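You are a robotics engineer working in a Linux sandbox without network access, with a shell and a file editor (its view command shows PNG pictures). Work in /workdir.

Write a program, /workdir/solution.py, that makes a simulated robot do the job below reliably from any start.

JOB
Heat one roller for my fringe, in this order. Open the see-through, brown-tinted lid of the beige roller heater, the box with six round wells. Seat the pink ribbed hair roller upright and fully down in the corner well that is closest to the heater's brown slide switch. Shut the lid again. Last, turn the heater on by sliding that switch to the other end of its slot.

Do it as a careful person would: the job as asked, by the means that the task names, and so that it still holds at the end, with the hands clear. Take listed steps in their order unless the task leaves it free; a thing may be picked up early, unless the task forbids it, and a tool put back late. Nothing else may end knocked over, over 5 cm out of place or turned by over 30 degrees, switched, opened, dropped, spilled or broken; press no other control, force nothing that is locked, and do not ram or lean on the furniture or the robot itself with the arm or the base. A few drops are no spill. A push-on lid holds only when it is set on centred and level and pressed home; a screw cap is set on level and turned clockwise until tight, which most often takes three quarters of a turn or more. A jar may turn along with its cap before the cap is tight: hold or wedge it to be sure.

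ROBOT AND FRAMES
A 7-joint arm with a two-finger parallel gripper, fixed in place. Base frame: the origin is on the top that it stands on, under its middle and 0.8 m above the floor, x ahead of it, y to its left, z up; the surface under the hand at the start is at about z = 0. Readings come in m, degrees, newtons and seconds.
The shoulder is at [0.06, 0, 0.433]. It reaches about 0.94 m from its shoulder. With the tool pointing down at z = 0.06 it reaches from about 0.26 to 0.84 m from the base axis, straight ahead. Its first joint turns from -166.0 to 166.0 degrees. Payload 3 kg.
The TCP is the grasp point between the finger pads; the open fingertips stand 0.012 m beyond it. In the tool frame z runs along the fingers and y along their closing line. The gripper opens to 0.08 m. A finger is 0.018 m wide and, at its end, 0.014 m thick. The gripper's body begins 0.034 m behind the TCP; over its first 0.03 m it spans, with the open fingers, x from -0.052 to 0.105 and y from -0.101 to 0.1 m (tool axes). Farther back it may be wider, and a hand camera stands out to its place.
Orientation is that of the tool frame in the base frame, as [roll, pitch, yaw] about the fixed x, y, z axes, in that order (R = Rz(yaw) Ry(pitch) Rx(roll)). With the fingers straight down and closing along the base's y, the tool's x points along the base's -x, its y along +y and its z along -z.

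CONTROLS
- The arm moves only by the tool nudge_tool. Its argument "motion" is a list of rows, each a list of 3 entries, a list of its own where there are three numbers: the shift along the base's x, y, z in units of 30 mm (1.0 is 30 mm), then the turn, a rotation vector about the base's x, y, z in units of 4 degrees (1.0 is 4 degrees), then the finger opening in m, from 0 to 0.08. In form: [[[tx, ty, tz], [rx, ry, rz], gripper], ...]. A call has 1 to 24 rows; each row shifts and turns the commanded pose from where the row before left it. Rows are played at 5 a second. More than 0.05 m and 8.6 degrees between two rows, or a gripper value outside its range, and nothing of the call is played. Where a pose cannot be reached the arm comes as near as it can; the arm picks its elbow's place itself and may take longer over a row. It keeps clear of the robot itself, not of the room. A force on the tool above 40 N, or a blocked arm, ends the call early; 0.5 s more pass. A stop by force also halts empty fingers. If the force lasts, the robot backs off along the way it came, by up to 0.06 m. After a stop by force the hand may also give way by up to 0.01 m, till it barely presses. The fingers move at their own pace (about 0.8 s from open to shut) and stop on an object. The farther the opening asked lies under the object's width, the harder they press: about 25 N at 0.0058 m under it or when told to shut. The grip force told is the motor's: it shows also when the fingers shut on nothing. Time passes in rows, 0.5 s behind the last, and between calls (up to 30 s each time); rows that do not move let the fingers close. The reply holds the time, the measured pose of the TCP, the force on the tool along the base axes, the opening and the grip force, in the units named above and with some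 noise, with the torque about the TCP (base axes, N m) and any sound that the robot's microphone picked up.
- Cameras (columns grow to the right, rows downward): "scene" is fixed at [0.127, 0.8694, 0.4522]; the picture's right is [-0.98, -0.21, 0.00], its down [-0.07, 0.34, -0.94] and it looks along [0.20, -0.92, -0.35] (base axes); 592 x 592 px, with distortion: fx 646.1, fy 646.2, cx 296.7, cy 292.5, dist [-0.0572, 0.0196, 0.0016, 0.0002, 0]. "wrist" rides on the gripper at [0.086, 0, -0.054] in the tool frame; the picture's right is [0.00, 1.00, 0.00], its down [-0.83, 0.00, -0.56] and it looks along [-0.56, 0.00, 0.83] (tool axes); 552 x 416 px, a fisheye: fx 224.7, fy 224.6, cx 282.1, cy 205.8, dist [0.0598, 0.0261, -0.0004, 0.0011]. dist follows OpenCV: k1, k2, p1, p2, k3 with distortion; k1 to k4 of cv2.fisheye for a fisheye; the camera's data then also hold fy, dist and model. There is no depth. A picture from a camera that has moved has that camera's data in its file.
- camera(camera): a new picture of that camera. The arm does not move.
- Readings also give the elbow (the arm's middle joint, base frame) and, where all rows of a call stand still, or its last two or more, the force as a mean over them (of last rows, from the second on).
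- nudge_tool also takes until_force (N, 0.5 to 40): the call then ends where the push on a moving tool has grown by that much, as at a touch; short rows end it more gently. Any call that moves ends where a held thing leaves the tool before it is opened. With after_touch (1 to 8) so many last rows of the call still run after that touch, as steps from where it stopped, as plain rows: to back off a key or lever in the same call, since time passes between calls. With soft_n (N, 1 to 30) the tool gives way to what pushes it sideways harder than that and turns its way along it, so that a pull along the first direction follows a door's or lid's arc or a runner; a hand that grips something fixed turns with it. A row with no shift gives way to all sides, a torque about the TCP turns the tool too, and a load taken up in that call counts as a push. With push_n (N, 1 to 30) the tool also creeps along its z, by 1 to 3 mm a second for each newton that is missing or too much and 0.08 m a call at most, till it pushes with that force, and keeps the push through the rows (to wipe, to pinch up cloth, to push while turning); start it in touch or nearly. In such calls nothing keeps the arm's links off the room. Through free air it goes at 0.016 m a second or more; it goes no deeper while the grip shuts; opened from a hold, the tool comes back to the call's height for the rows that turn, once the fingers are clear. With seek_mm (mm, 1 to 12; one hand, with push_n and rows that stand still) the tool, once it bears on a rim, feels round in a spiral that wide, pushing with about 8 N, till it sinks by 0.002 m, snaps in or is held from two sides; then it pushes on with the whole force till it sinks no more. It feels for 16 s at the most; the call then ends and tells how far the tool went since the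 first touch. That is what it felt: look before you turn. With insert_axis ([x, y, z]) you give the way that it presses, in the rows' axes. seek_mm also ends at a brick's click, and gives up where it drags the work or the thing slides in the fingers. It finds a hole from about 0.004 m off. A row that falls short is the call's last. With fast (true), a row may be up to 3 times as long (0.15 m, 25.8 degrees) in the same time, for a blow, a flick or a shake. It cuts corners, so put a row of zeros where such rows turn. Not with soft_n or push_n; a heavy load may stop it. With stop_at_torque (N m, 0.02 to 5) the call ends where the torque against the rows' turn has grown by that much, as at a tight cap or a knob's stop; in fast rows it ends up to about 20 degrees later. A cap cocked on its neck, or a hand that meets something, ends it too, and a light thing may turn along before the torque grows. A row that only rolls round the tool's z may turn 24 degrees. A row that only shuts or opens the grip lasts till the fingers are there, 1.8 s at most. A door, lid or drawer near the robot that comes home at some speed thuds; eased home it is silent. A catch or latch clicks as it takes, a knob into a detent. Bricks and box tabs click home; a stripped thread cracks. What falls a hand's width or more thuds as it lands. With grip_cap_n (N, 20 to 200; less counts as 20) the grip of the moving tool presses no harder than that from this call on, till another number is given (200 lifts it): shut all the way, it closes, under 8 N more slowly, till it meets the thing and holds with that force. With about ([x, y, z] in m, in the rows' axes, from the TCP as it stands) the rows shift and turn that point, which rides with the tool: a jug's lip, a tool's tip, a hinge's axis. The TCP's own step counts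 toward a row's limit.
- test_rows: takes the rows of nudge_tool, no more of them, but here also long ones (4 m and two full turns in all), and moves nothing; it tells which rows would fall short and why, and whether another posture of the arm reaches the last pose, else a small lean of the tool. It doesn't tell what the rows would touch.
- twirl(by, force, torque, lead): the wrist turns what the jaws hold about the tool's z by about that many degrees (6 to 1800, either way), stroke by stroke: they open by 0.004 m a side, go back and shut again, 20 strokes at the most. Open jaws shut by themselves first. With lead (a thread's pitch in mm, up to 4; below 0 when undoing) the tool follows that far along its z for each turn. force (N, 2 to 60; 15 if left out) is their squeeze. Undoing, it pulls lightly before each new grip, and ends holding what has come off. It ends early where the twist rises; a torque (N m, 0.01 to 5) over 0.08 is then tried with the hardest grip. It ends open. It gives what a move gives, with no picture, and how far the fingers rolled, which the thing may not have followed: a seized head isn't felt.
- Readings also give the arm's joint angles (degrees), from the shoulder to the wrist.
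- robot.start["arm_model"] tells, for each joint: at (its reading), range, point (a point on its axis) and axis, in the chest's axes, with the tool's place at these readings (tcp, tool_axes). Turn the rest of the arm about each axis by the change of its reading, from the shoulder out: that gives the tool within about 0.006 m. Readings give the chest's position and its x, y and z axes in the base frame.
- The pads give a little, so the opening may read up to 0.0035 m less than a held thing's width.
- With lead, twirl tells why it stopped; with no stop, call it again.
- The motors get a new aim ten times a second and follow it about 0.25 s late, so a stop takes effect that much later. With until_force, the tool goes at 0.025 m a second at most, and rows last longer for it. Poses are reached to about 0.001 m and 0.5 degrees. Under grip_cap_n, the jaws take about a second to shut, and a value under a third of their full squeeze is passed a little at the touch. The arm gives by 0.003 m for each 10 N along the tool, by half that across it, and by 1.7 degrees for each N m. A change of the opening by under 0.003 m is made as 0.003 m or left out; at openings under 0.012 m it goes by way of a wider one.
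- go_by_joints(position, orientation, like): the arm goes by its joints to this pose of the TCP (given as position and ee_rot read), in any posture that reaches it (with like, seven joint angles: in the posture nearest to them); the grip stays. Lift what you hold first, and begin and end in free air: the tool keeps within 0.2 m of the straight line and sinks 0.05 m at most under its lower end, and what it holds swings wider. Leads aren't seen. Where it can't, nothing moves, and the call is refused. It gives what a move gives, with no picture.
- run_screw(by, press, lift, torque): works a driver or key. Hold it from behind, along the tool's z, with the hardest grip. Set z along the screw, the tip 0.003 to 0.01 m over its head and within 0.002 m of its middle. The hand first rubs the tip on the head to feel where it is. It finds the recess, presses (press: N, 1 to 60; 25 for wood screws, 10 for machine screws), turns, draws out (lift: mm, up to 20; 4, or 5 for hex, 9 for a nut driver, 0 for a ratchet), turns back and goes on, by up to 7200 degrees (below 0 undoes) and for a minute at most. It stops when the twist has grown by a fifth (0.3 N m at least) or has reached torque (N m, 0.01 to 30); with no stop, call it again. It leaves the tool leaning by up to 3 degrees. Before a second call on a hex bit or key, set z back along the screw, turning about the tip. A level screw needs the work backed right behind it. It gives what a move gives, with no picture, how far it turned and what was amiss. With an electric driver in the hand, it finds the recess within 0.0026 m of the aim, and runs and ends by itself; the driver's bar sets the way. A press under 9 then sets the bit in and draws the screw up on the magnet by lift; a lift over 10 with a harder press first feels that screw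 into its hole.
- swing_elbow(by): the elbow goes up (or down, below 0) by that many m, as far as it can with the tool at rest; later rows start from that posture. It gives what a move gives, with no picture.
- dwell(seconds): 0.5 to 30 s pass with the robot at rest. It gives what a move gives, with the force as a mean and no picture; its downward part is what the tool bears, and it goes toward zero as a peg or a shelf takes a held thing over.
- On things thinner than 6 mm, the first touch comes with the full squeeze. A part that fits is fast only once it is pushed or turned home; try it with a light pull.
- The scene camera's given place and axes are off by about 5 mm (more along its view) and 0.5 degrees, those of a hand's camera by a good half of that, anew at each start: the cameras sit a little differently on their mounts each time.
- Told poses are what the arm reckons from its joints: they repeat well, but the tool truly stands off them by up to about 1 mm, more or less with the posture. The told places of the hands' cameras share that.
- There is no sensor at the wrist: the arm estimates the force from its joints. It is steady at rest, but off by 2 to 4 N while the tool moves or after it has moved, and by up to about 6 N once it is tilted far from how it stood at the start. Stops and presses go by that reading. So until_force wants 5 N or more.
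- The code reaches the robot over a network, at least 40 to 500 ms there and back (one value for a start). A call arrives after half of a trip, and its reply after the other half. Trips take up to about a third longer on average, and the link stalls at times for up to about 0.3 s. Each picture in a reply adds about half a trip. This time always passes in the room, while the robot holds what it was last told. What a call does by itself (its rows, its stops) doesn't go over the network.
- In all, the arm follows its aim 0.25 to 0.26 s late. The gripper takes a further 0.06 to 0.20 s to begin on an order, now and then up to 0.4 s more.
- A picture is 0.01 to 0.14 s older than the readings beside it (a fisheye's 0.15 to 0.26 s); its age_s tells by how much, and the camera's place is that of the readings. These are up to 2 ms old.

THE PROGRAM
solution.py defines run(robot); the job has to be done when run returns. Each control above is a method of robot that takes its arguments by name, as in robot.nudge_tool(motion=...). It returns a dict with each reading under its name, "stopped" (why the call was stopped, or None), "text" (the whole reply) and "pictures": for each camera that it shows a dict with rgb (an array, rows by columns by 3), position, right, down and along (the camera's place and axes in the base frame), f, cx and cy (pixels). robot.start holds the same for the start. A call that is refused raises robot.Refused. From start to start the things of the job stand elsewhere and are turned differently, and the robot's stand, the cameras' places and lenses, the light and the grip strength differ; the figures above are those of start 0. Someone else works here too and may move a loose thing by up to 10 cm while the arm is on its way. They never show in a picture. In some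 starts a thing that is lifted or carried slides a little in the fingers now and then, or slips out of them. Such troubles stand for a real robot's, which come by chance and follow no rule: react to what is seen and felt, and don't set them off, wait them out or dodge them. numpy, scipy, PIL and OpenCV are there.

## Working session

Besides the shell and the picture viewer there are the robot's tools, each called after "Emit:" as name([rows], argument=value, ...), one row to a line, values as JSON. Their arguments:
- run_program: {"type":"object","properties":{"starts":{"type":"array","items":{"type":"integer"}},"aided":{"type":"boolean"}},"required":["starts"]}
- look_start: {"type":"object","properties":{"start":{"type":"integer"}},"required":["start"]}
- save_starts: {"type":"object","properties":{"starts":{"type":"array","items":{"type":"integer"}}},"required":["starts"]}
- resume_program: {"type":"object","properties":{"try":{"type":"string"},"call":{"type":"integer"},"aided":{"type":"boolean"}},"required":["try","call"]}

Start 0 reads:
clock: 0.0
position: [0.5032, 0.0717, 0.3826]
ee_rot: [-180.0, 0.0, 180.0]
force: [0.0, 0.0, 0.0]
ft_torque: [0.0, 0.0, 0.0]
gripper_width: 0.08
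gripper_force: 0.1
joint angles: [7.3, -13.5, 1.9, 141.2, 0.6, 52.2, 8.7]
elbow: [0.0661, 0.0039, 0.7601]
chest position: [-0.0002, 0.0, 0.433]
chest axes: [[1.0, 0.0002, 0.0], [-0.0002, 1.0, 0.0], [0.0, 0.0, 1.0]]
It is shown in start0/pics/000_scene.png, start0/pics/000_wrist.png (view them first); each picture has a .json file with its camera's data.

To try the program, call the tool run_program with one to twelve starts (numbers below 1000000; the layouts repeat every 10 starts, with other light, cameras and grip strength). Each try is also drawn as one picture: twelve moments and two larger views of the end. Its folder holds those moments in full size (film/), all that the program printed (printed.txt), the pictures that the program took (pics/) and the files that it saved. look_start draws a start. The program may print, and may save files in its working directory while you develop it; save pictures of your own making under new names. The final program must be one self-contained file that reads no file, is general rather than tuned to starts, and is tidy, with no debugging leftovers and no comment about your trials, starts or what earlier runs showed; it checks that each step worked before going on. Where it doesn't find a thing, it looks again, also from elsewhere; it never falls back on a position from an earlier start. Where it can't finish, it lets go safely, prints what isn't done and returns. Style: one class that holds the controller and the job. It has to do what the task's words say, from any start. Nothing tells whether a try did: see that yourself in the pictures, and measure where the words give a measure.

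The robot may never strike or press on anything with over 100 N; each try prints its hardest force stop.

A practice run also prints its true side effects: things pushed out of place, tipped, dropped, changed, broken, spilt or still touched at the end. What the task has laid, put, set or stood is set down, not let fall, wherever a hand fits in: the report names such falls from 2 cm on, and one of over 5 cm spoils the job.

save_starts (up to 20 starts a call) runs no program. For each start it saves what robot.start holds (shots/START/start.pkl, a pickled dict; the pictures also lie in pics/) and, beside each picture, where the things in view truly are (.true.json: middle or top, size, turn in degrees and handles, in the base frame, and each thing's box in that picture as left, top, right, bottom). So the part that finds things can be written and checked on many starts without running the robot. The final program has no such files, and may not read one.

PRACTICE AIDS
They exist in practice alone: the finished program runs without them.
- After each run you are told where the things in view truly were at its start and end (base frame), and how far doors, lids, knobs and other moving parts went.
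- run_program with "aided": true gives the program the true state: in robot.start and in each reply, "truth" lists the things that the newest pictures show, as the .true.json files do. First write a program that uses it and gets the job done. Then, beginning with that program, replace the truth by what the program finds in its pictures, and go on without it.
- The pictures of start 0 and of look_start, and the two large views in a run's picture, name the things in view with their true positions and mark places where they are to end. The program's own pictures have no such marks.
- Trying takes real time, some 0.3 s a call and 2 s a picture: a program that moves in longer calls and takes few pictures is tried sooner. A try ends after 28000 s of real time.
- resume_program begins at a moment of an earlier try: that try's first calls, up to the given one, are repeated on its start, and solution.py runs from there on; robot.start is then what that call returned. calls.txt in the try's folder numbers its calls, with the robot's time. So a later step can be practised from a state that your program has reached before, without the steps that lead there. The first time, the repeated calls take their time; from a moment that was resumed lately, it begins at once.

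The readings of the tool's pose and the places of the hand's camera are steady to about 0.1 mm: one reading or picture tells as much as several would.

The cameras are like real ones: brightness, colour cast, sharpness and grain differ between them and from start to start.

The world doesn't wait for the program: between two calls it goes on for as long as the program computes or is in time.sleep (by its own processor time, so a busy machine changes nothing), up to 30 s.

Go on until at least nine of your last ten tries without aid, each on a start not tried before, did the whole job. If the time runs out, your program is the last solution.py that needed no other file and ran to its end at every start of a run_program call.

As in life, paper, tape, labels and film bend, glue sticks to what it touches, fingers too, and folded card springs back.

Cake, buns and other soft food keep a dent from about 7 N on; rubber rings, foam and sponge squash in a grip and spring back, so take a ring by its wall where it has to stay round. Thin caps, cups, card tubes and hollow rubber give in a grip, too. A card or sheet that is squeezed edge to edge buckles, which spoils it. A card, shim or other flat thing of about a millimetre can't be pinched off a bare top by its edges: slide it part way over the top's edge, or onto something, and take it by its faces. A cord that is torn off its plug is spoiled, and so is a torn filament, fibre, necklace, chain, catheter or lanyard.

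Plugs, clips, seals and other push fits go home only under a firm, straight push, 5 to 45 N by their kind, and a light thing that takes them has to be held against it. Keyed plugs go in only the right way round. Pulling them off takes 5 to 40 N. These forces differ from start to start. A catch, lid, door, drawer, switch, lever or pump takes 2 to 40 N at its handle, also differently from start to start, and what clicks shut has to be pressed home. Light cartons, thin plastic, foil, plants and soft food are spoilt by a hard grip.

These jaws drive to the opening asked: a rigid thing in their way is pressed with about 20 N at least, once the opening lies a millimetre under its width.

```bash
cd /workdir; ls -laR . | head -50; cat start0/pics/*.json; nproc; free -g; python3 -c "import cv2, scipy, numpy; print(cv2.__version__, scipy.__version__, numpy.__version__)"; pip list 2>/dev/null
```

```text
.:
total 16
drwxr-xr-x  4 agent agent 4096 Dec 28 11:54 .
drwxr-xr-x 22 root  root  4096 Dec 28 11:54 ..
drwxr-xr-x  2 agent agent 4096 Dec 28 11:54 pics
drwxr-xr-x  3 agent agent 4096 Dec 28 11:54 start0

./pics:
total 8
drwxr-xr-x 2 agent agent 4096 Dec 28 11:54 .
drwxr-xr-x 4 agent agent 4096 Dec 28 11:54 ..

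./start0:
total 12
drwxr-xr-x 3 agent agent 4096 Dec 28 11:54 .
drwxr-xr-x 4 agent agent 4096 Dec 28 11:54 ..
drwxr-xr-x 2 agent agent 4096 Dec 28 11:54 pics

./start0/pics:
total 808
drwxr-xr-x 2 agent agent   4096 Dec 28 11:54 .
drwxr-xr-x 3 agent agent   4096 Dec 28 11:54 ..
-rw-r--r-- 1 agent agent    275 Jan  1  1970 000_scene.json
-rw-r--r-- 1 agent agent 481104 Jan  1  1970 000_scene.png
-rw-r--r-- 1 agent agent    271 Jan  1  1970 000_wrist.json
-rw-r--r-- 1 agent agent 325990 Jan  1  1970 000_wrist.png
{"position": [0.127, 0.8694, 0.4522], "right": [-0.978, -0.2088, 0.0], "down": [-0.0721, 0.3378, -0.9384], "along": [0.1959, -0.9178, -0.3454], "f": 646.1, "cx": 296.7, "cy": 292.5, "fy": 646.2, "dist": [-0.0572, 0.0196, 0.0016, 0.0002, 0], "model": "radial", "age_s": 0.029}{"position": [0.4164, 0.0716, 0.436], "right": [-0.0004, 1.0, 0.0018], "down": [0.8264, -0.0008, 0.5632], "along": [0.5632, 0.0017, -0.8264], "f": 224.7, "cx": 282.1, "cy": 205.8, "fy": 224.6, "dist": [0.0598, 0.0261, -0.0004, 0.0011], "model": "fisheye", "age_s": 0.179}2
               total        used        free      shared  buff/cache   available
Mem:               3           0           3           0           0           3
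Swap:              0           0           0
4.12.0 1.16.1 2.3.5
```

View /workdir/start0/pics/000_scene.png

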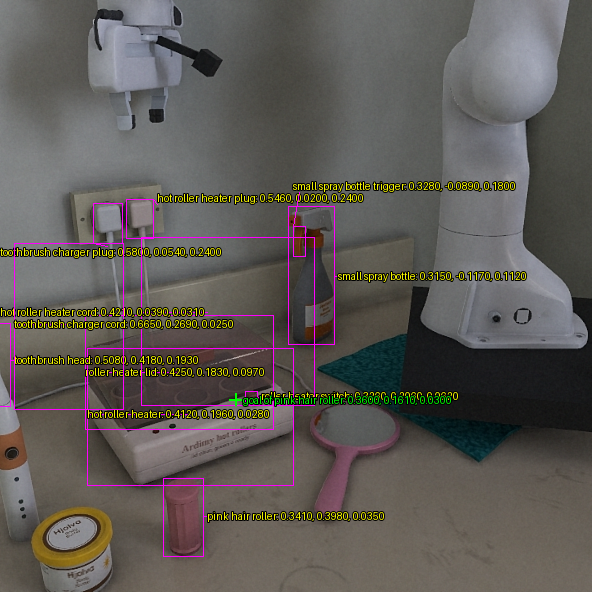

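View /workdir/start0/pics/000_wrist.png

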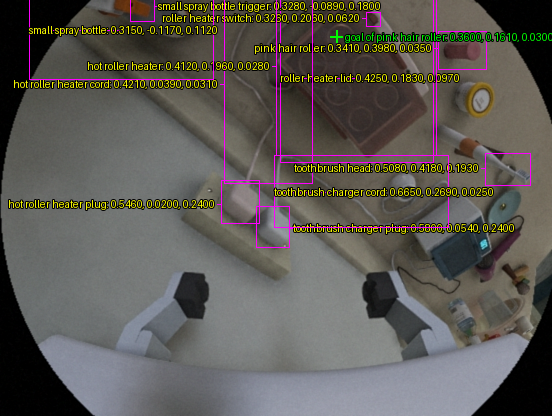

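Emit:
save_starts(starts=[0,1,2,3,4,5,6,7,8,9,10,11,12,13,14,15,16,17,18,19])

```text
shots/0: start.pkl, pics/000_scene.true.json, pics/000_wrist.true.json
shots/1: start.pkl, pics/000_scene.true.json, pics/000_wrist.true.json
shots/2: start.pkl, pics/000_scene.true.json, pics/000_wrist.true.json
shots/3: start.pkl, pics/000_scene.true.json, pics/000_wrist.true.json
shots/4: start.pkl, pics/000_scene.true.json, pics/000_wrist.true.json
shots/5: start.pkl, pics/000_scene.true.json, pics/000_wrist.true.json
shots/6: start.pkl, pics/000_scene.true.json, pics/000_wrist.true.json
shots/7: start.pkl, pics/000_scene.true.json, pics/000_wrist.true.json
shots/8: start.pkl, pics/000_scene.true.json, pics/000_wrist.true.json
shots/9: start.pkl, pics/000_scene.true.json, pics/000_wrist.true.json
shots/10: start.pkl, pics/000_scene.true.json, pics/000_wrist.true.json
shots/11: start.pkl, pics/000_scene.true.json, pics/000_wrist.true.json
shots/12: start.pkl, pics/000_scene.true.json, pics/000_wrist.true.json
shots/13: start.pkl, pics/000_scene.true.json, pics/000_wrist.true.json
shots/14: start.pkl, pics/000_scene.true.json, pics/000_wrist.true.json
shots/15: start.pkl, pics/000_scene.true.json, pics/000_wrist.true.json
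shots/16: start.pkl, pics/000_scene.true.json, pics/000_wrist.true.json
shots/17: start.pkl, pics/000_scene.true.json, pics/000_wrist.true.json
shots/18: start.pkl, pics/000_scene.true.json, pics/000_wrist.true.json
shots/19: start.pkl, pics/000_scene.true.json, pics/000_wrist.true.json
```

```bash
cd /workdir; ls -R shots/0; cat shots/0/pics/000_scene.true.json; echo; python3 -c "
import pickle
d=pickle.load(open('shots/0/start.pkl','rb'))
for k,v in d.items():
    if k=='pictures':
        for c,p in v.items():
            print(c,{a:(b if a!='rgb' else b.shape) for a,b in p.items()})
    else: print(k,v)
"
```

```text
shots/0:
pics
start.pkl

shots/0/pics:
000_scene.json
000_scene.png
000_scene.true.json
000_wrist.json
000_wrist.png
000_wrist.true.json
{"time_s": 0.0, "things": [{"name": "roller heater lid", "centre": [0.425, 0.183, 0.097], "handles": [[0.385, 0.224, 0.121]], "moves": "turns", "axis": [0.71, 0.71, 0.0], "pivot": [0.476, 0.132, 0.058], "now": -0.0, "shut_open": [0.0, 100.0], "box": [85, 315, 273, 429]}, {"name": "pink hair roller", "centre": [0.341, 0.398, 0.035], "size": [0.033, 0.033, 0.069], "yaw": -92.0, "tilt": 0, "foot_top_z": [0.0, 0.069], "box": [163, 478, 203, 556]}, {"name": "front right roller well", "top": [0.36, 0.161, 0.03], "size": [0.038, 0.038], "yaw": -135.0}, {"name": "roller heater switch", "centre": [0.326, 0.206, 0.062], "handles": [[0.326, 0.206, 0.064]], "moves": "slides", "axis": [-0.71, -0.71, 0.0], "now": 0.0, "shut_open": [0.0, 0.018], "box": [245, 391, 257, 404]}, {"name": "hot roller heater plug", "centre": [0.546, 0.02, 0.24], "size": [0.034, 0.038, 0.04], "yaw": -135.0, "tilt": 90, "foot_top_z": [0.221, 0.259], "box": [126, 199, 153, 238]}, {"name": "toothbrush charger plug", "centre": [0.58, 0.054, 0.24], "size": [0.034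, 0.038, 0.04], "yaw": -135.0, "tilt": 90, "foot_top_z": [0.221, 0.259], "box": [93, 203, 122, 243]}, {"name": "small spray bottle trigger", "centre": [0.328, -0.089, 0.18], "handles": [[0.331, -0.083, 0.175]], "moves": "turns", "axis": [-0.91, 0.42, 0.0], "pivot": [0.326, -0.093, 0.203], "now": -0.0, "shut_open": [0.0, 20.0], "box": [293, 226, 305, 256]}, {"name": "hot roller heater cord", "centre": [0.421, 0.039, 0.031], "corners": [[0.539, 0.027, 0.208], [0.534, 0.034, 0.046], [0.282, 0.103, 0.003], [0.316, 0.016, 0.003]], "top_z": 0.208, "box": [141, 237, 314, 405]}, {"name": "hot roller heater", "centre": [0.412, 0.196, 0.028], "size": [0.21, 0.175, 0.056], "yaw": -135.0, "tilt": 0, "foot_top_z": [0.0, 0.056], "box": [87, 348, 293, 485]}, {"name": "toothbrush head", "centre": [0.508, 0.418, 0.193], "size": [0.018, 0.02, 0.08], "yaw": -135.0, "tilt": 0, "foot_top_z": [0.153, 0.233], "box": [-8, 323, 10, 406]}, {"name": "small spray bottle", "centre": [0.315, -0.117, 0.112], "size": [0.099, 0.052, 0.225], "yaw": -115.0, "tilt": 0, "foot_top_z": [0.0, 0.225], "box": [288, 206, 334, 344]}, {"name": "toothbrush charger cord", "centre": [0.665, 0.269, 0.025], "corners": [[0.573, 0.061, 0.208], [0.731, 0.423, 0.003], [0.638, 0.487, 0.003], [0.569, 0.062, 0.108]], "top_z": 0.208, "box": [14, 243, 123, 409]}]}
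stopped None
text clock: 0.0
position: [0.5032, 0.0717, 0.3826]
ee_rot: [-180.0, 0.0, 180.0]
force: [0.0, 0.0, 0.0]
ft_torque: [0.0, 0.0, 0.0]
gripper_width: 0.08
gripper_force: 0.1
joint angles: [7.3, -13.5, 1.9, 141.2, 0.6, 52.2, 8.7]
elbow: [0.0661, 0.0039, 0.7601]
chest position: [-0.0002, 0.0, 0.433]
chest axes: [[1.0, 0.0002, 0.0], [-0.0002, 1.0, 0.0], [0.0, 0.0, 1.0]]
clock 0.0
position [0.5032, 0.0717, 0.3826]
ee_rot [-180.0, 0.0, 180.0]
force [0.0, 0.0, 0.0]
ft_torque [0.0, 0.0, 0.0]
gripper_width 0.08
gripper_force 0.1
joint angles [7.3, -13.5, 1.9, 141.2, 0.6, 52.2, 8.7]
elbow [0.0661, 0.0039, 0.7601]
chest position [-0.0002, 0.0, 0.433]
chest axes [[1.0, 0.0002, 0.0], [-0.0002, 1.0, 0.0], [0.0, 0.0, 1.0]]
scene {'position': array([0.127 , 0.8694, 0.4522]), 'right': array([-0.978 , -0.2088,  0.    ]), 'down': array([-0.0721,  0.3378, -0.9384]), 'along': array([ 0.1959, -0.9178, -0.3454]), 'f': 646.1, 'cx': 296.7, 'cy': 292.5, 'fy': 646.2, 'dist': array([-0.0572,  0.0196,  0.0016,  0.0002,  0.    ]), 'model': 'radial', 'age_s': 0.029, 'rgb': (592, 592, 3)}
wrist {'position': array([0.4164, 0.0716, 0.436 ]), 'right': array([-4.0e-04,  1.0e+00,  1.8e-03]), 'down': array([ 8.264e-01, -8.000e-04,  5.632e-01]), 'along': array([ 0.5632,  0.0017, -0.8264]), 'f': 224.7, 'cx': 282.1, 'cy': 205.8, 'fy': 224.6, 'dist': array([ 0.0598,  0.0261, -0.0004,  0.0011]), 'model': 'fisheye', 'age_s': 0.179, 'rgb': (416, 552, 3)}
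arm_model {'at': [7.27, -13.46, 1.88, 141.23, 0.58, 52.2, 8.73], 'range': [[-164.0, 164.0], [-99.0, 99.0], [-164.0, 164.0], [6.0, 174.0], [-164.0, 164.0], [-33.0, 179.0], [-209.0, 119.0]], 'point': [[0.06, 0.0, 0.0], [0.06, 0.0, 0.0], [-0.013, -0.0093, 0.3073], [0.0662, 0.0035, 0.3265], [0.416, 0.0583, 0.1565], [0.416, 0.0583, 0.1565], [0.503, 0.0717, 0.0496]], 'axis': [[0.0, 0.0, 1.0], [-0.1265, 0.992, 0.0], [-0.231, -0.0295, 0.9725], [-0.1582, 0.9874, -0.0077], [0.7812, 0.1204, -0.6125], [-0.1521, 0.9884, 0.0004], [0.0004, 0.0004, -1.0]], 'slides': [False, False, False, False, False, False, False], 'tcp': [0.5031, 0.0717, -0.0504], 'tool_axes': [[-1.0, -0.0003, -0.0004], [-0.0003, 1.0, 0.0004], [0.0004, 0.0004, -1.0]]}
```

```bash
cd /workdir; mkdir -p v; python3 -c "
import pickle,numpy as np,cv2
for name,rng in (('a',range(0,6)),('b',range(6,12))):
    ims=[pickle.load(open(f'shots/{i}/start.pkl','rb'))['pictures']['scene']['rgb'] for i in rng]
    ims=[cv2.resize(i,(592,592)) for i in ims]
    m=np.vstack([np.hstack(ims[:3]),np.hstack(ims[3:])])
    cv2.imwrite(f'v/scene_{name}.png',m[:,:,::-1])
    ims=[pickle.load(open(f'shots/{i}/start.pkl','rb'))['pictures']['wrist']['rgb'] for i in rng]
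    ims=[cv2.resize(i,(552,416)) for i in ims]
    m=np.vstack([np.hstack(ims[:3]),np.hstack(ims[3:])])
    cv2.imwrite(f'v/wrist_{name}.png',m[:,:,::-1])
"
```

```text
(no output)
```

View /workdir/v/scene_a.png

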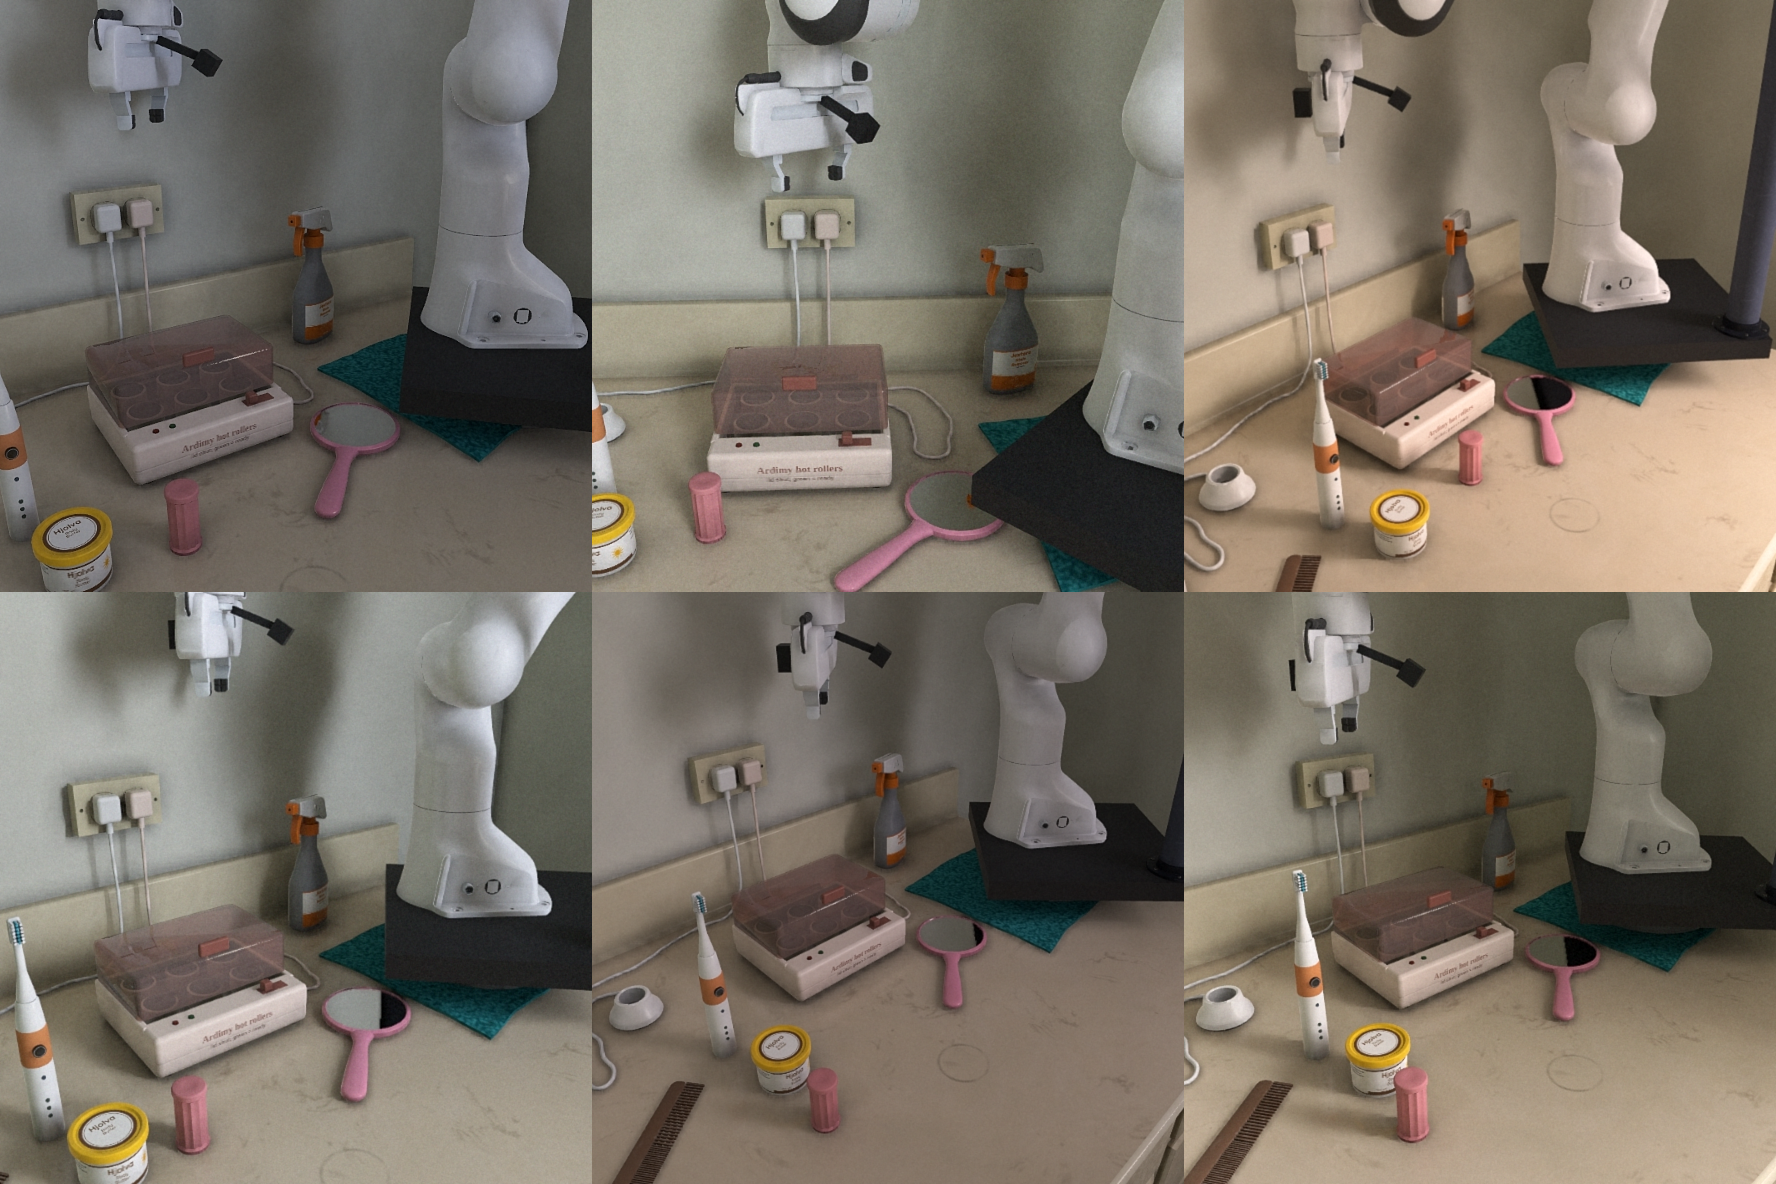

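View /workdir/v/scene_b.png

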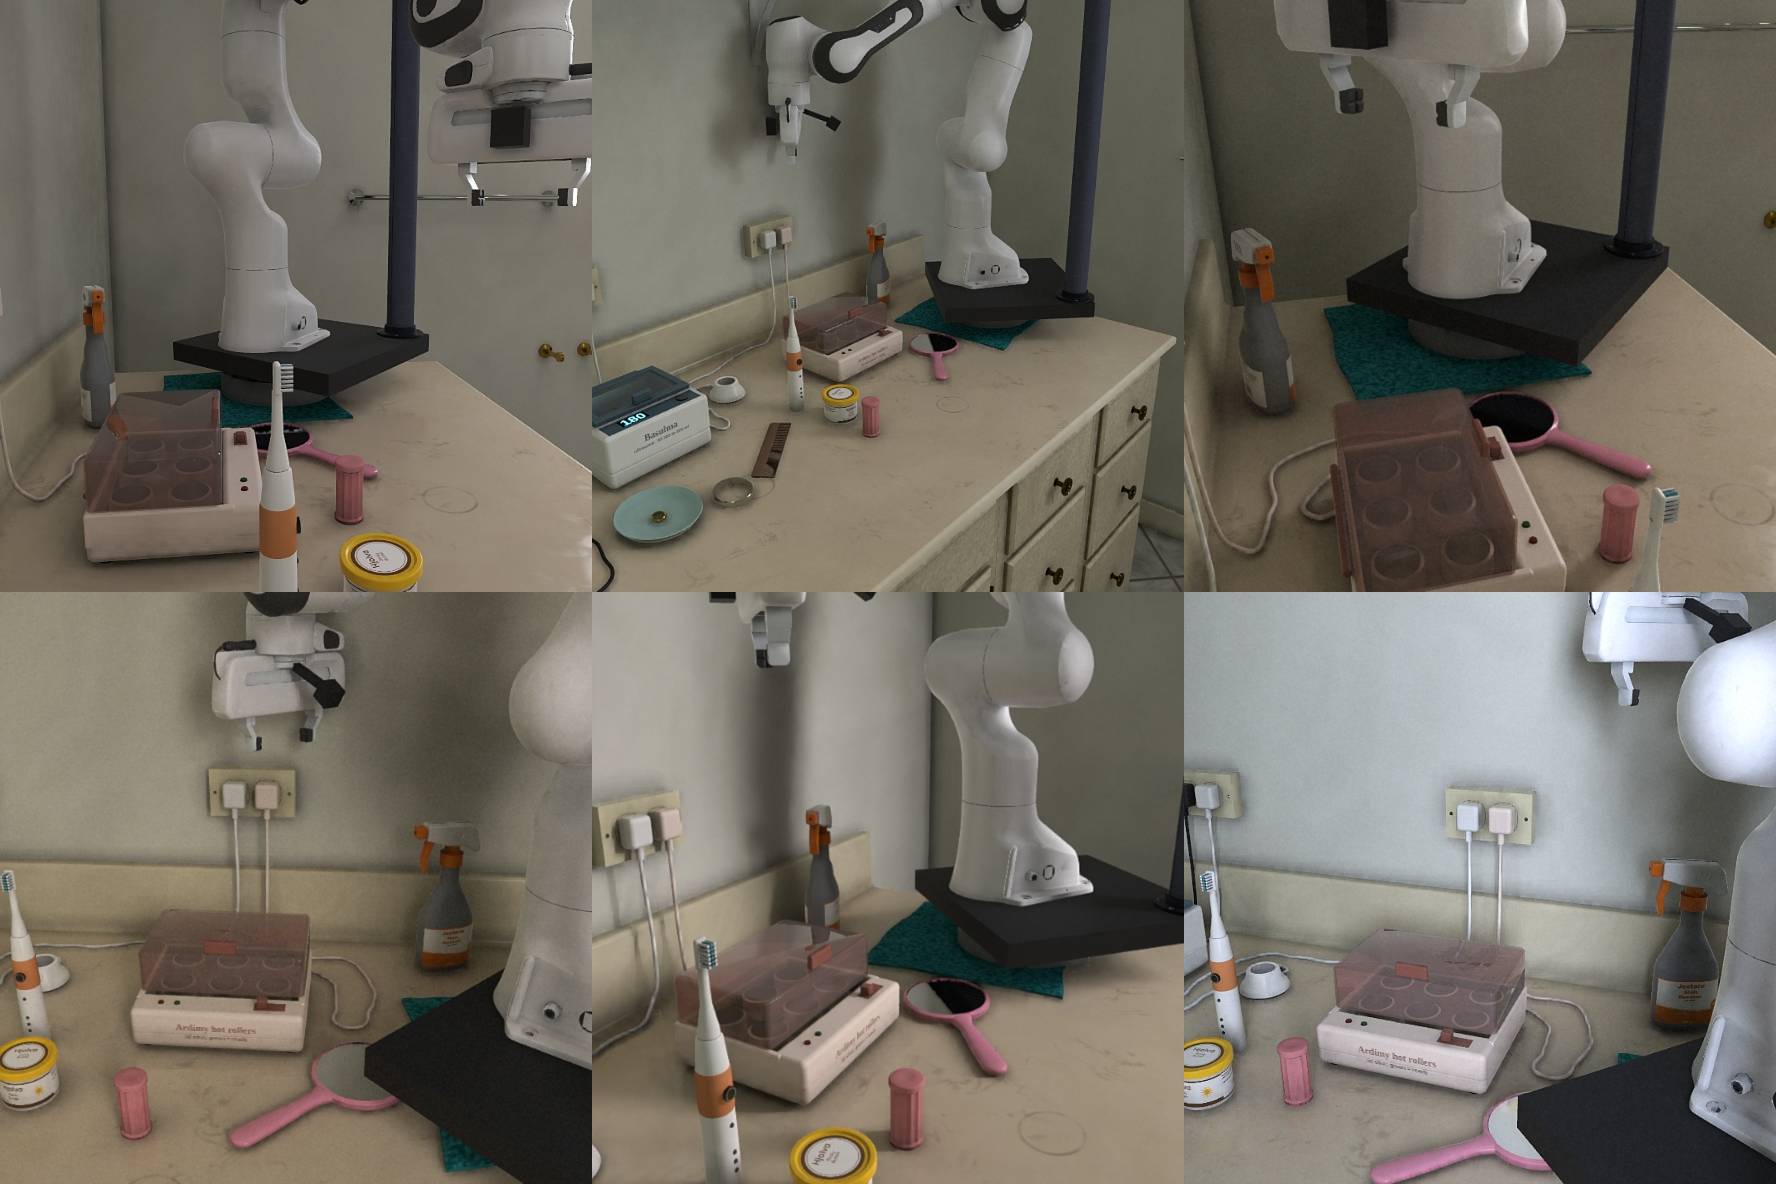

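View /workdir/v/wrist_a.png

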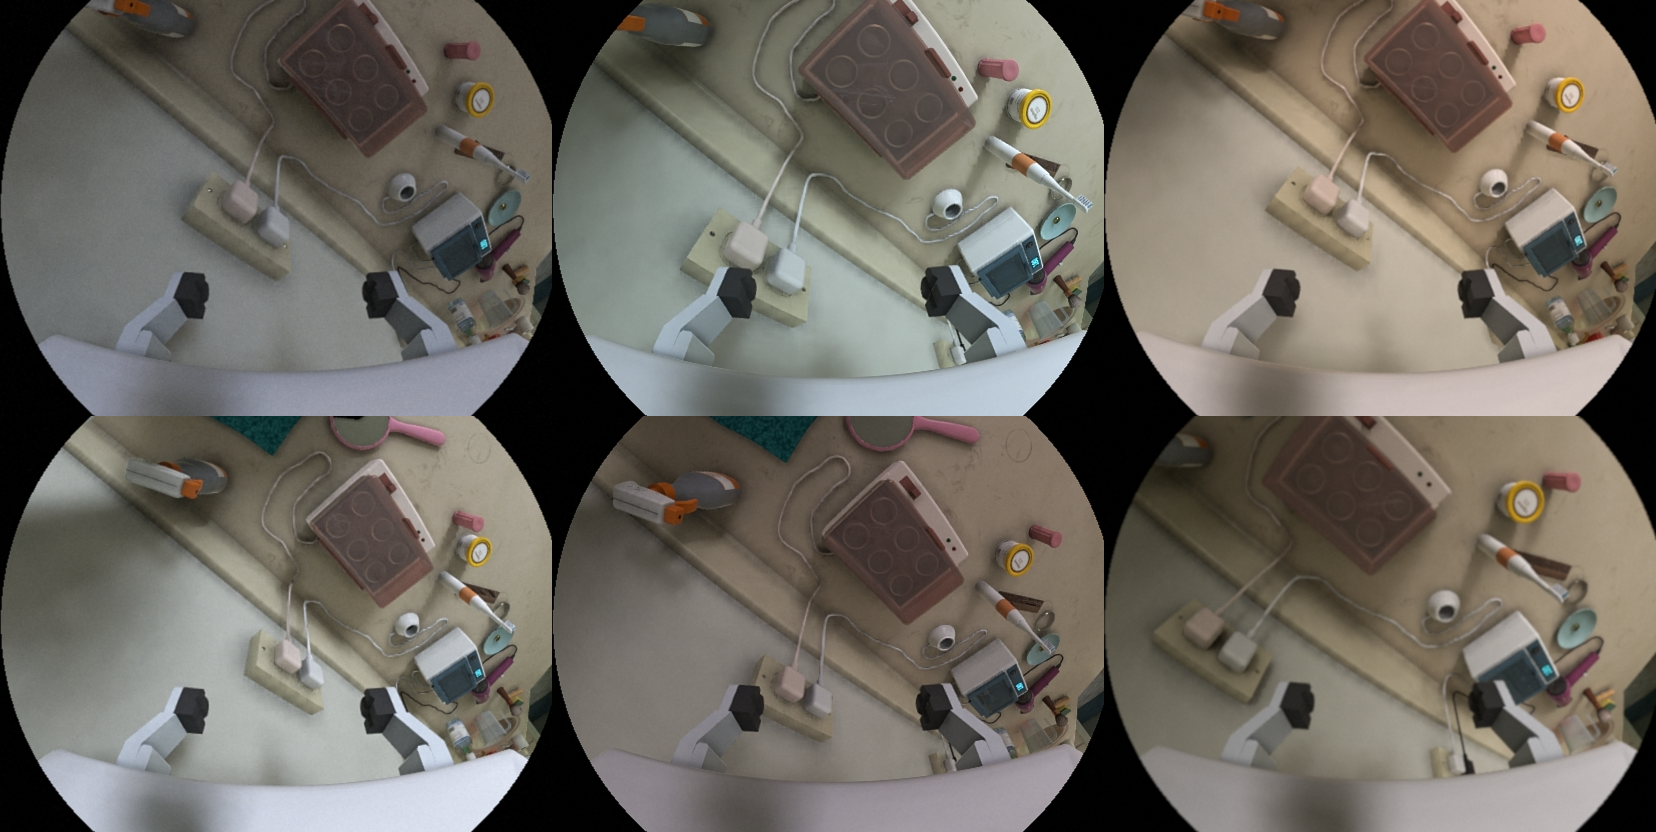

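```bash
cd /workdir; cat > tr.py <<'E'
import json,pickle,numpy as np
def truth(i):
    T={}
    for c in ('scene','wrist'):
        for t in json.load(open(f'shots/{i}/pics/000_{c}.true.json'))['things']:
            T[t['name']]=t
    return T
def start(i): return pickle.load(open(f'shots/{i}/start.pkl','rb'))
if __name__=='__main__':
  for i in range(20):
    T=truth(i); s=start(i)
    print('---',i,s['position'],s['ee_rot'],s['chest position'], np.round(s['pictures']['scene']['position'],2), s['pictures']['scene']['rgb'].shape, s['pictures']['wrist']['rgb'].shape)
    h=T['hot roller heater']; a=np.radians(h['yaw']); R=np.array([[np.cos(a),-np.sin(a),0],[np.sin(a),np.cos(a),0],[0,0,1]]); c=np.array(h['centre'])*[1,1,0]
    L=lambda p: np.round((np.array(p)-c)@R,3).tolist()
    print(' heater',h['centre'],h['size'],h['yaw'])
    for n,t in T.items():
        if 'lid' in n and 'heater' in n: print(' lid',L(t['centre']),L(t['handles'][0]),L(t['pivot']),t['shut_open'])
        elif 'switch' in n: print(' sw',L(t['centre']),L(t['handles'][0]),np.round(np.array(t['axis'])@R,2),t['now'],t['shut_open'])
        elif 'well' in n: print(' ',n,L(t['top']),t['size'])
        elif 'roller' in n and 'heater' not in n: print(' ',n,t['centre'],L(t['centre']),t['size'],t['tilt'])
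    if i<10: print('  others',[ (n,L(t.get('centre',t.get('top')))) for n,t in T.items() if 'roller' not in n and 'cord' not in n and 'trigger' not in n])
E
python3 tr.py
```

```text
--- 0 [0.5032, 0.0717, 0.3826] [-180.0, 0.0, 180.0] [-0.0002, 0.0, 0.433] [0.13 0.87 0.45] (592, 592, 3) (416, 552, 3)
 heater [0.412, 0.196, 0.028] [0.21, 0.175, 0.056] -135.0
 lid [0.0, 0.018, 0.097] [-0.001, -0.039, 0.121] [0.0, 0.091, 0.058] [0.0, 100.0]
  pink hair roller [0.341, 0.398, 0.035] [-0.093, -0.193, 0.035] [0.033, 0.033, 0.069] 0
  front right roller well [0.062, -0.012, 0.03] [0.038, 0.038]
 sw [0.054, -0.068, 0.062] [0.054, -0.068, 0.064] [ 1. -0.  0.] 0.0 [0.0, 0.018]
  others [('toothbrush charger plug', [-0.018, 0.219, 0.24]), ('toothbrush head', [-0.225, -0.089, 0.193]), ('small spray bottle', [0.29, 0.153, 0.112])]
--- 1 [0.4808, 0.1092, 0.3318] [-180.0, 0.0, -179.9] [-0.0, -0.0001, 0.4332] [-0.15  0.68  0.49] (592, 592, 3) (416, 552, 3)
 heater [0.412, 0.196, 0.028] [0.21, 0.175, 0.056] -135.0
 lid [0.0, 0.018, 0.097] [-0.001, -0.039, 0.121] [0.0, 0.091, 0.058] [0.0, 100.0]
  pink hair roller [0.373, 0.367, 0.035] [-0.093, -0.148, 0.035] [0.033, 0.033, 0.069] 0
  front right roller well [0.062, -0.012, 0.03] [0.038, 0.038]
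 sw [0.054, -0.068, 0.062] [0.054, -0.068, 0.064] [ 1. -0.  0.] 0.0 [0.0, 0.018]
  others [('toothbrush charger plug', [-0.018, 0.219, 0.24]), ('toothbrush head', [-0.225, -0.089, 0.193]), ('small spray bottle', [0.29, 0.153, 0.112]), ('toothbrush button', [-0.225, -0.103, 0.104]), ('electric toothbrush', [-0.225, -0.088, 0.084]), ('hand mirror', [0.13, -0.161, 0.006]), ('toothbrush charger', [-0.28, 0.057, 0.017])]
--- 2 [0.4654, 0.129, 0.3968] [-180.0, 0.0, 180.0] [0.0002, 0.0001, 0.4328] [0.36 1.18 0.64] (592, 592, 3) (416, 552, 3)
 heater [0.376, 0.232, 0.028] [0.21, 0.175, 0.056] -135.0
 lid [0.0, 0.02, 0.097] [0.0, -0.038, 0.121] [0.0, 0.091, 0.058] [0.0, 100.0]
  pink hair roller [0.295, 0.383, 0.035] [-0.049, -0.164, 0.035] [0.033, 0.033, 0.069] 0
  front right roller well [0.062, -0.011, 0.03] [0.038, 0.038]
 sw [0.054, -0.066, 0.062] [0.054, -0.066, 0.064] [ 1. -0.  0.] 0.0 [0.0, 0.018]
  others [('toothbrush charger plug', [-0.018, 0.22, 0.24]), ('toothbrush head', [-0.226, -0.088, 0.193]), ('small spray bottle', [0.29, 0.153, 0.112]), ('toothbrush button', [-0.225, -0.102, 0.104])]
--- 3 [0.3901, 0.0556, 0.4055] [-180.0, -0.1, -180.0] [-0.0001, -0.0001, 0.4327] [0.16 0.93 0.45] (592, 592, 3) (416, 552, 3)
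 heater [0.376, 0.232, 0.028] [0.21, 0.175, 0.056] -135.0
 lid [0.0, 0.02, 0.097] [0.0, -0.038, 0.121] [0.0, 0.091, 0.058] [0.0, 100.0]
  pink hair roller [0.327, 0.448, 0.035] [-0.118, -0.187, 0.035] [0.033, 0.033, 0.069] 0
  front right roller well [0.062, -0.011, 0.03] [0.038, 0.038]
 sw [0.054, -0.066, 0.062] [0.054, -0.066, 0.064] [ 1. -0.  0.] 0.0 [0.0, 0.018]
  others [('toothbrush charger plug', [-0.018, 0.22, 0.24]), ('small spray bottle', [0.29, 0.153, 0.112])]
--- 4 [0.4097, 0.1552, 0.3659] [-180.0, 0.0, -180.0] [0.0001, -0.0, 0.4328] [0.28 1.05 0.55] (592, 592, 3) (416, 552, 3)
 heater [0.412, 0.267, 0.028] [0.21, 0.175, 0.056] -135.0
 lid [0.0, 0.018, 0.097] [-0.0, -0.038, 0.121] [0.0, 0.091, 0.058] [0.0, 100.0]
  pink hair roller [0.366, 0.595, 0.035] [-0.199, -0.264, 0.035] [0.033, 0.033, 0.069] 0
  front right roller well [0.062, -0.011, 0.03] [0.038, 0.038]
 sw [0.054, -0.068, 0.062] [0.054, -0.068, 0.064] [ 1. -0.  0.] 0.0 [0.0, 0.018]
  others [('toothbrush charger plug', [-0.018, 0.219, 0.24]), ('small spray bottle', [0.29, 0.153, 0.112]), ('toothbrush head', [-0.225, -0.089, 0.193]), ('hand mirror', [0.131, -0.161, 0.006]), ('toothbrush button', [-0.225, -0.103, 0.104])]
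--- 5 [0.4695, 0.2685, 0.354] [-180.0, 0.0, -180.0] [-0.0001, 0.0, 0.433] [0.25 1.05 0.47] (592, 592, 3) (416, 552, 3)
 heater [0.376, 0.232, 0.028] [0.21, 0.175, 0.056] -135.0
 lid [0.0, 0.02, 0.097] [0.0, -0.038, 0.121] [0.0, 0.091, 0.058] [0.0, 100.0]
  pink hair roller [0.34, 0.569, 0.035] [-0.213, -0.264, 0.035] [0.033, 0.033, 0.069] 0
  front right roller well [0.062, -0.011, 0.03] [0.038, 0.038]
 sw [0.054, -0.066, 0.062] [0.054, -0.066, 0.064] [ 1. -0.  0.] 0.0 [0.0, 0.018]
  others [('toothbrush charger plug', [-0.018, 0.22, 0.24]), ('toothbrush head', [-0.226, -0.088, 0.193]), ('toothbrush button', [-0.225, -0.102, 0.104]), ('electric toothbrush', [-0.226, -0.087, 0.084]), ('lid', [-0.195, -0.177, 0.048]), ('toothbrush charger', [-0.28, 0.058, 0.017]), ('body butter jar', [-0.195, -0.177, 0.025])]
--- 6 [0.1952, 0.4908, 0.3579] [180.0, 0.0, -180.0] [0.0001, -0.0001, 0.4329] [0.82 0.68 0.34] (592, 592, 3) (416, 552, 3)Traceback (most recent call last):
  File "/workdir/tr.py", line 13, in <module>
    h=T['hot roller heater']; a=np.radians(h['yaw']); R=np.array([[np.cos(a),-np.sin(a),0],[np.sin(a),np.cos(a),0],[0,0,1]]); c=np.array(h['centre'])*[1,1,0]
      ~^^^^^^^^^^^^^^^^^^^^^
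KeyError: 'hot roller heater'
```

```bash
cd /workdir; cat > tr.py <<'E'
import json,pickle,numpy as np
def truth(i):
    T={}
    for c in ('scene','wrist'):
        for t in json.load(open(f'shots/{i}/pics/000_{c}.true.json'))['things']:
            T[t['name']]=t
    return T
def start(i): return pickle.load(open(f'shots/{i}/start.pkl','rb'))
if __name__=='__main__':
  for i in range(20):
    T=truth(i); s=start(i)
    print('---',i,s['position'],s['ee_rot'], np.round(s['pictures']['scene']['position'],2), s['pictures']['scene']['f'],s['pictures']['wrist']['f'], s['joint angles'])
    if 'hot roller heater' not in T: print(list(T)); print([ (n,t.get('centre')) for n,t in T.items() if 'roller' in n]); continue
    h=T['hot roller heater']; a=np.radians(h['yaw']); R=np.array([[np.cos(a),-np.sin(a),0],[np.sin(a),np.cos(a),0],[0,0,1]]); c=np.array(h['centre'])*[1,1,0]
    L=lambda p: np.round((np.array(p)-c)@R,3).tolist()
    t=T.get('pink hair roller')
    print(' heater',h['centre'],h['size'],h['yaw'], 'roller', t and (t['centre'],L(t['centre']),t['size'],t['tilt']), 'base',L([0,0,0]), [ (L(t['centre']),t['now']) for n,t in T.items() if 'switch' in n])
E
python3 tr.py
python3 -c "
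import pickle,numpy as np,cv2
for name,rng in (('c',range(12,18)),):
    ims=[pickle.load(open(f'shots/{i}/start.pkl','rb'))['pictures']['scene']['rgb'] for i in rng]
    m=np.vstack([np.hstack(ims[:3]),np.hstack(ims[3:])])
    cv2.imwrite(f'v/scene_{name}.png',m[:,:,::-1])
"
```

```text
--- 0 [0.5032, 0.0717, 0.3826] [-180.0, 0.0, 180.0] [0.13 0.87 0.45] 646.1 224.7 [7.3, -13.5, 1.9, 141.2, 0.6, 52.2, 8.7]
 heater [0.412, 0.196, 0.028] [0.21, 0.175, 0.056] -135.0 roller ([0.341, 0.398, 0.035], [-0.093, -0.193, 0.035], [0.033, 0.033, 0.069], 0) base [0.43, -0.153, 0.0] [([0.054, -0.068, 0.062], 0.0)]
--- 1 [0.4808, 0.1092, 0.3318] [-180.0, 0.0, -179.9] [-0.15  0.68  0.49] 674.5 224.7 [11.7, -10.9, 2.9, 147.1, 0.8, 43.7, 13.9]
 heater [0.412, 0.196, 0.028] [0.21, 0.175, 0.056] -135.0 roller ([0.373, 0.367, 0.035], [-0.093, -0.148, 0.035], [0.033, 0.033, 0.069], 0) base [0.43, -0.153, 0.0] [([0.054, -0.068, 0.062], 0.0)]
--- 2 [0.4654, 0.129, 0.3968] [-180.0, 0.0, 180.0] [0.36 1.18 0.64] 742.7 224.7 [15.2, -18.7, 2.4, 144.1, 0.9, 54.6, 16.9]
 heater [0.376, 0.232, 0.028] [0.21, 0.175, 0.056] -135.0 roller ([0.295, 0.383, 0.035], [-0.049, -0.164, 0.035], [0.033, 0.033, 0.069], 0) base [0.43, -0.102, 0.0] [([0.054, -0.066, 0.062], 0.0)]
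--- 3 [0.3901, 0.0556, 0.4055] [-180.0, -0.1, -180.0] [0.16 0.93 0.45] 640.5 224.7 [7.8, -37.4, 1.7, 157.6, 1.2, 59.9, 8.6]
 heater [0.376, 0.232, 0.028] [0.21, 0.175, 0.056] -135.0 roller ([0.327, 0.448, 0.035], [-0.118, -0.187, 0.035], [0.033, 0.033, 0.069], 0) base [0.43, -0.102, 0.0] [([0.054, -0.066, 0.062], 0.0)]
--- 4 [0.4097, 0.1552, 0.3659] [-180.0, 0.0, -180.0] [0.28 1.05 0.55] 597.3 224.7 [22.6, -24.1, 1.3, 153.9, 0.7, 50.2, 23.4]
 heater [0.412, 0.267, 0.028] [0.21, 0.175, 0.056] -135.0 roller ([0.366, 0.595, 0.035], [-0.199, -0.264, 0.035], [0.033, 0.033, 0.069], 0) base [0.48, -0.103, 0.0] [([0.054, -0.068, 0.062], 0.0)]
--- 5 [0.4695, 0.2685, 0.354] [-180.0, 0.0, -180.0] [0.25 1.05 0.47] 622.6 224.7 [30.7, -4.2, 2.5, 135.7, 0.2, 48.4, 33.1]
 heater [0.376, 0.232, 0.028] [0.21, 0.175, 0.056] -135.0 roller ([0.34, 0.569, 0.035], [-0.213, -0.264, 0.035], [0.033, 0.033, 0.069], 0) base [0.43, -0.102, 0.0] [([0.054, -0.066, 0.062], 0.0)]
--- 6 [0.1952, 0.4908, 0.3579] [180.0, 0.0, -180.0] [0.82 0.68 0.34] 571.5 224.7 [73.6, -1.4, 1.0, 131.7, 0.0, 49.6, 74.6]
['roller heater lid', 'pink hair roller', 'front right roller well', 'roller heater switch', 'toothbrush head', 'lid', 'toothbrush button', 'body butter jar', 'electric toothbrush']
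[('roller heater lid', [0.425, 0.183, 0.097]), ('pink hair roller', [0.312, 0.357, 0.035]), ('front right roller well', None), ('roller heater switch', [0.326, 0.206, 0.062])]
--- 7 [0.4743, 0.1026, 0.4336] [-180.0, 0.0, -180.0] [0.39 1.74 0.71] 742.7 224.7 [11.5, -21.0, 2.3, 140.4, 0.9, 60.6, 13.1]
 heater [0.376, 0.232, 0.028] [0.21, 0.175, 0.056] -135.0 roller ([0.336, 0.559, 0.035], [-0.203, -0.26, 0.035], [0.033, 0.033, 0.069], 0) base [0.43, -0.102, 0.0] [([0.054, -0.066, 0.062], 0.0)]
--- 8 [0.3999, 0.1608, 0.4115] [-180.0, 0.0, -180.0] [0.85 0.5  0.52] 742.7 224.7 [24.2, -29.3, 1.0, 150.8, 0.6, 58.5, 24.8]
 heater [0.412, 0.196, 0.028] [0.21, 0.175, 0.056] -135.0 roller ([0.334, 0.342, 0.035], [-0.048, -0.158, 0.035], [0.033, 0.033, 0.069], 0) base [0.43, -0.153, 0.0] [([0.054, -0.068, 0.062], 0.0)]
--- 9 [0.4835, 0.0439, 0.3376] [-180.0, 0.0, 180.0] [-0.24  0.63  0.51] 678.8 224.7 [3.8, -13.1, 2.2, 148.4, 0.7, 44.7, 5.4]
 heater [0.412, 0.196, 0.028] [0.21, 0.175, 0.056] -135.0 roller ([0.297, 0.396, 0.035], [-0.06, -0.223, 0.035], [0.033, 0.033, 0.069], 0) base [0.43, -0.153, 0.0] [([0.054, -0.068, 0.062], 0.0)]
--- 10 [0.4229, 0.2378, 0.4378] [180.0, 0.0, -180.0] [0.5  0.88 0.41] 644.6 224.7 [31.5, -19.9, 1.6, 138.8, 0.6, 61.1, 32.7]
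 heater [0.412, 0.196, 0.028] [0.21, 0.175, 0.056] -135.0 roller ([0.341, 0.398, 0.035], [-0.093, -0.193, 0.035], [0.033, 0.033, 0.069], 0) base [0.43, -0.153, 0.0] [([0.054, -0.068, 0.062], 0.0)]
--- 11 [0.3295, -0.0654, 0.4238] [180.0, 0.1, 180.0] [-0.31  0.47  0.48] 701.8 224.7 [-1.9, -52.9, -10.8, 163.1, -9.2, 69.5, -5.2]
['roller heater lid', 'pink hair roller', 'front right roller well', 'roller heater switch', 'small spray bottle trigger', 'hot roller heater plug', 'toothbrush charger plug', 'small spray bottle', 'hot roller heater cord']
[('roller heater lid', [0.425, 0.183, 0.097]), ('pink hair roller', [0.373, 0.367, 0.035]), ('front right roller well', None), ('roller heater switch', [0.326, 0.206, 0.062]), ('hot roller heater plug', [0.546, 0.02, 0.24]), ('hot roller heater cord', [0.421, 0.039, 0.031])]
--- 12 [0.4975, 0.1312, 0.43] [-179.9, 0.0, 180.0] [0.32 1.17 0.66] 742.7 224.7 [-5.9, -16.6, 21.4, 135.6, 6.9, 60.1, 11.2]
 heater [0.376, 0.232, 0.028] [0.21, 0.175, 0.056] -135.0 roller ([0.295, 0.383, 0.035], [-0.049, -0.164, 0.035], [0.033, 0.033, 0.069], 0) base [0.43, -0.102, 0.0] [([0.054, -0.066, 0.062], 0.0)]
--- 13 [0.1198, 0.4333, 0.3491] [179.9, 0.0, 180.0] [-0.41  0.48  0.5 ] 673.4 224.7 [76.6, -12.4, 5.5, 145.7, 1.6, 46.6, 80.9]
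['roller heater lid', 'pink hair roller', 'front right roller well', 'roller heater switch', 'toothbrush head', 'lid', 'hand mirror', 'toothbrush button', 'body butter jar']
[('roller heater lid', [0.39, 0.218, 0.097]), ('pink hair roller', [0.327, 0.448, 0.035]), ('front right roller well', None), ('roller heater switch', [0.291, 0.241, 0.062])]
--- 14 [0.0589, 0.4335, 0.4066] [-180.0, 0.0, -180.0] [-0.41  0.54  0.55] 575.3 224.7 [63.3, -20.0, 25.8, 141.7, 10.2, 56.9, 82.1]
['roller heater lid', 'pink hair roller', 'front right roller well', 'roller heater switch']
[('roller heater lid', [0.425, 0.254, 0.097]), ('pink hair roller', [0.366, 0.595, 0.035]), ('front right roller well', None), ('roller heater switch', [0.326, 0.277, 0.062])]
--- 15 [0.3538, 0.319, 0.334] [180.0, 0.0, 180.0] [0.28 1.02 0.56] 598.0 224.7 [44.3, -11.3, 3.1, 147.1, 0.9, 44.2, 46.7]
 heater [0.376, 0.232, 0.028] [0.21, 0.175, 0.056] -135.0 roller ([0.34, 0.569, 0.035], [-0.213, -0.264, 0.035], [0.033, 0.033, 0.069], 0) base [0.43, -0.102, 0.0] [([0.054, -0.066, 0.062], 0.0)]
--- 16 [0.2312, 0.302, 0.44] [180.0, 0.0, 180.0] [-0.37  0.4   0.47] 742.7 224.7 [59.2, -36.8, 1.1, 152.0, 0.8, 64.9, 59.7]
['roller heater lid', 'pink hair roller', 'front right roller well', 'roller heater switch', 'toothbrush head', 'toothbrush button']
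[('roller heater lid', [0.425, 0.183, 0.097]), ('pink hair roller', [0.312, 0.357, 0.035]), ('front right roller well', None), ('roller heater switch', [0.326, 0.206, 0.062])]
--- 17 [0.3341, -0.0348, 0.4388] [-180.0, 0.0, -180.0] [0.74 1.68 0.72] 742.7 224.7 [-0.4, -53.1, -6.0, 161.3, -5.1, 71.7, -2.5]
['roller heater lid', 'pink hair roller', 'front right roller well', 'roller heater switch', 'small spray bottle trigger', 'hot roller heater plug', 'toothbrush charger plug', 'small spray bottle', 'hot roller heater cord']
[('roller heater lid', [0.39, 0.218, 0.097]), ('pink hair roller', [0.336, 0.559, 0.035]), ('front right roller well', None), ('roller heater switch', [0.291, 0.241, 0.062]), ('hot roller heater plug', [0.51, 0.056, 0.24]), ('hot roller heater cord', [0.386, 0.074, 0.031])]
--- 18 [0.4987, 0.1532, 0.4247] [-180.0, 0.1, -180.0] [0.73 0.73 0.37] 669.3 224.7 [16.0, -13.7, 3.1, 134.8, 0.8, 58.8, 18.6]
 heater [0.412, 0.196, 0.028] [0.21, 0.175, 0.056] -135.0 roller ([0.334, 0.342, 0.035], [-0.048, -0.158, 0.035], [0.033, 0.033, 0.069], 0) base [0.43, -0.153, 0.0] [([0.054, -0.068, 0.062], 0.0)]
--- 19 [0.4096, -0.027, 0.4164] [180.0, 0.0, -180.0] [0.34 1.22 0.54] 742.7 224.7 [7.4, -35.4, -11.2, 154.0, -7.4, 61.1, 1.8]
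['roller heater lid', 'pink hair roller', 'front right roller well', 'roller heater switch', 'hot roller heater plug', 'toothbrush charger plug', 'small spray bottle trigger', 'small spray bottle', 'hot roller heater cord']
[('roller heater lid', [0.425, 0.183, 0.097]), ('pink hair roller', [0.297, 0.396, 0.035]), ('front right roller well', None), ('roller heater switch', [0.326, 0.206, 0.062]), ('hot roller heater plug', [0.546, 0.02, 0.24]), ('hot roller heater cord', [0.421, 0.039, 0.031])]
```

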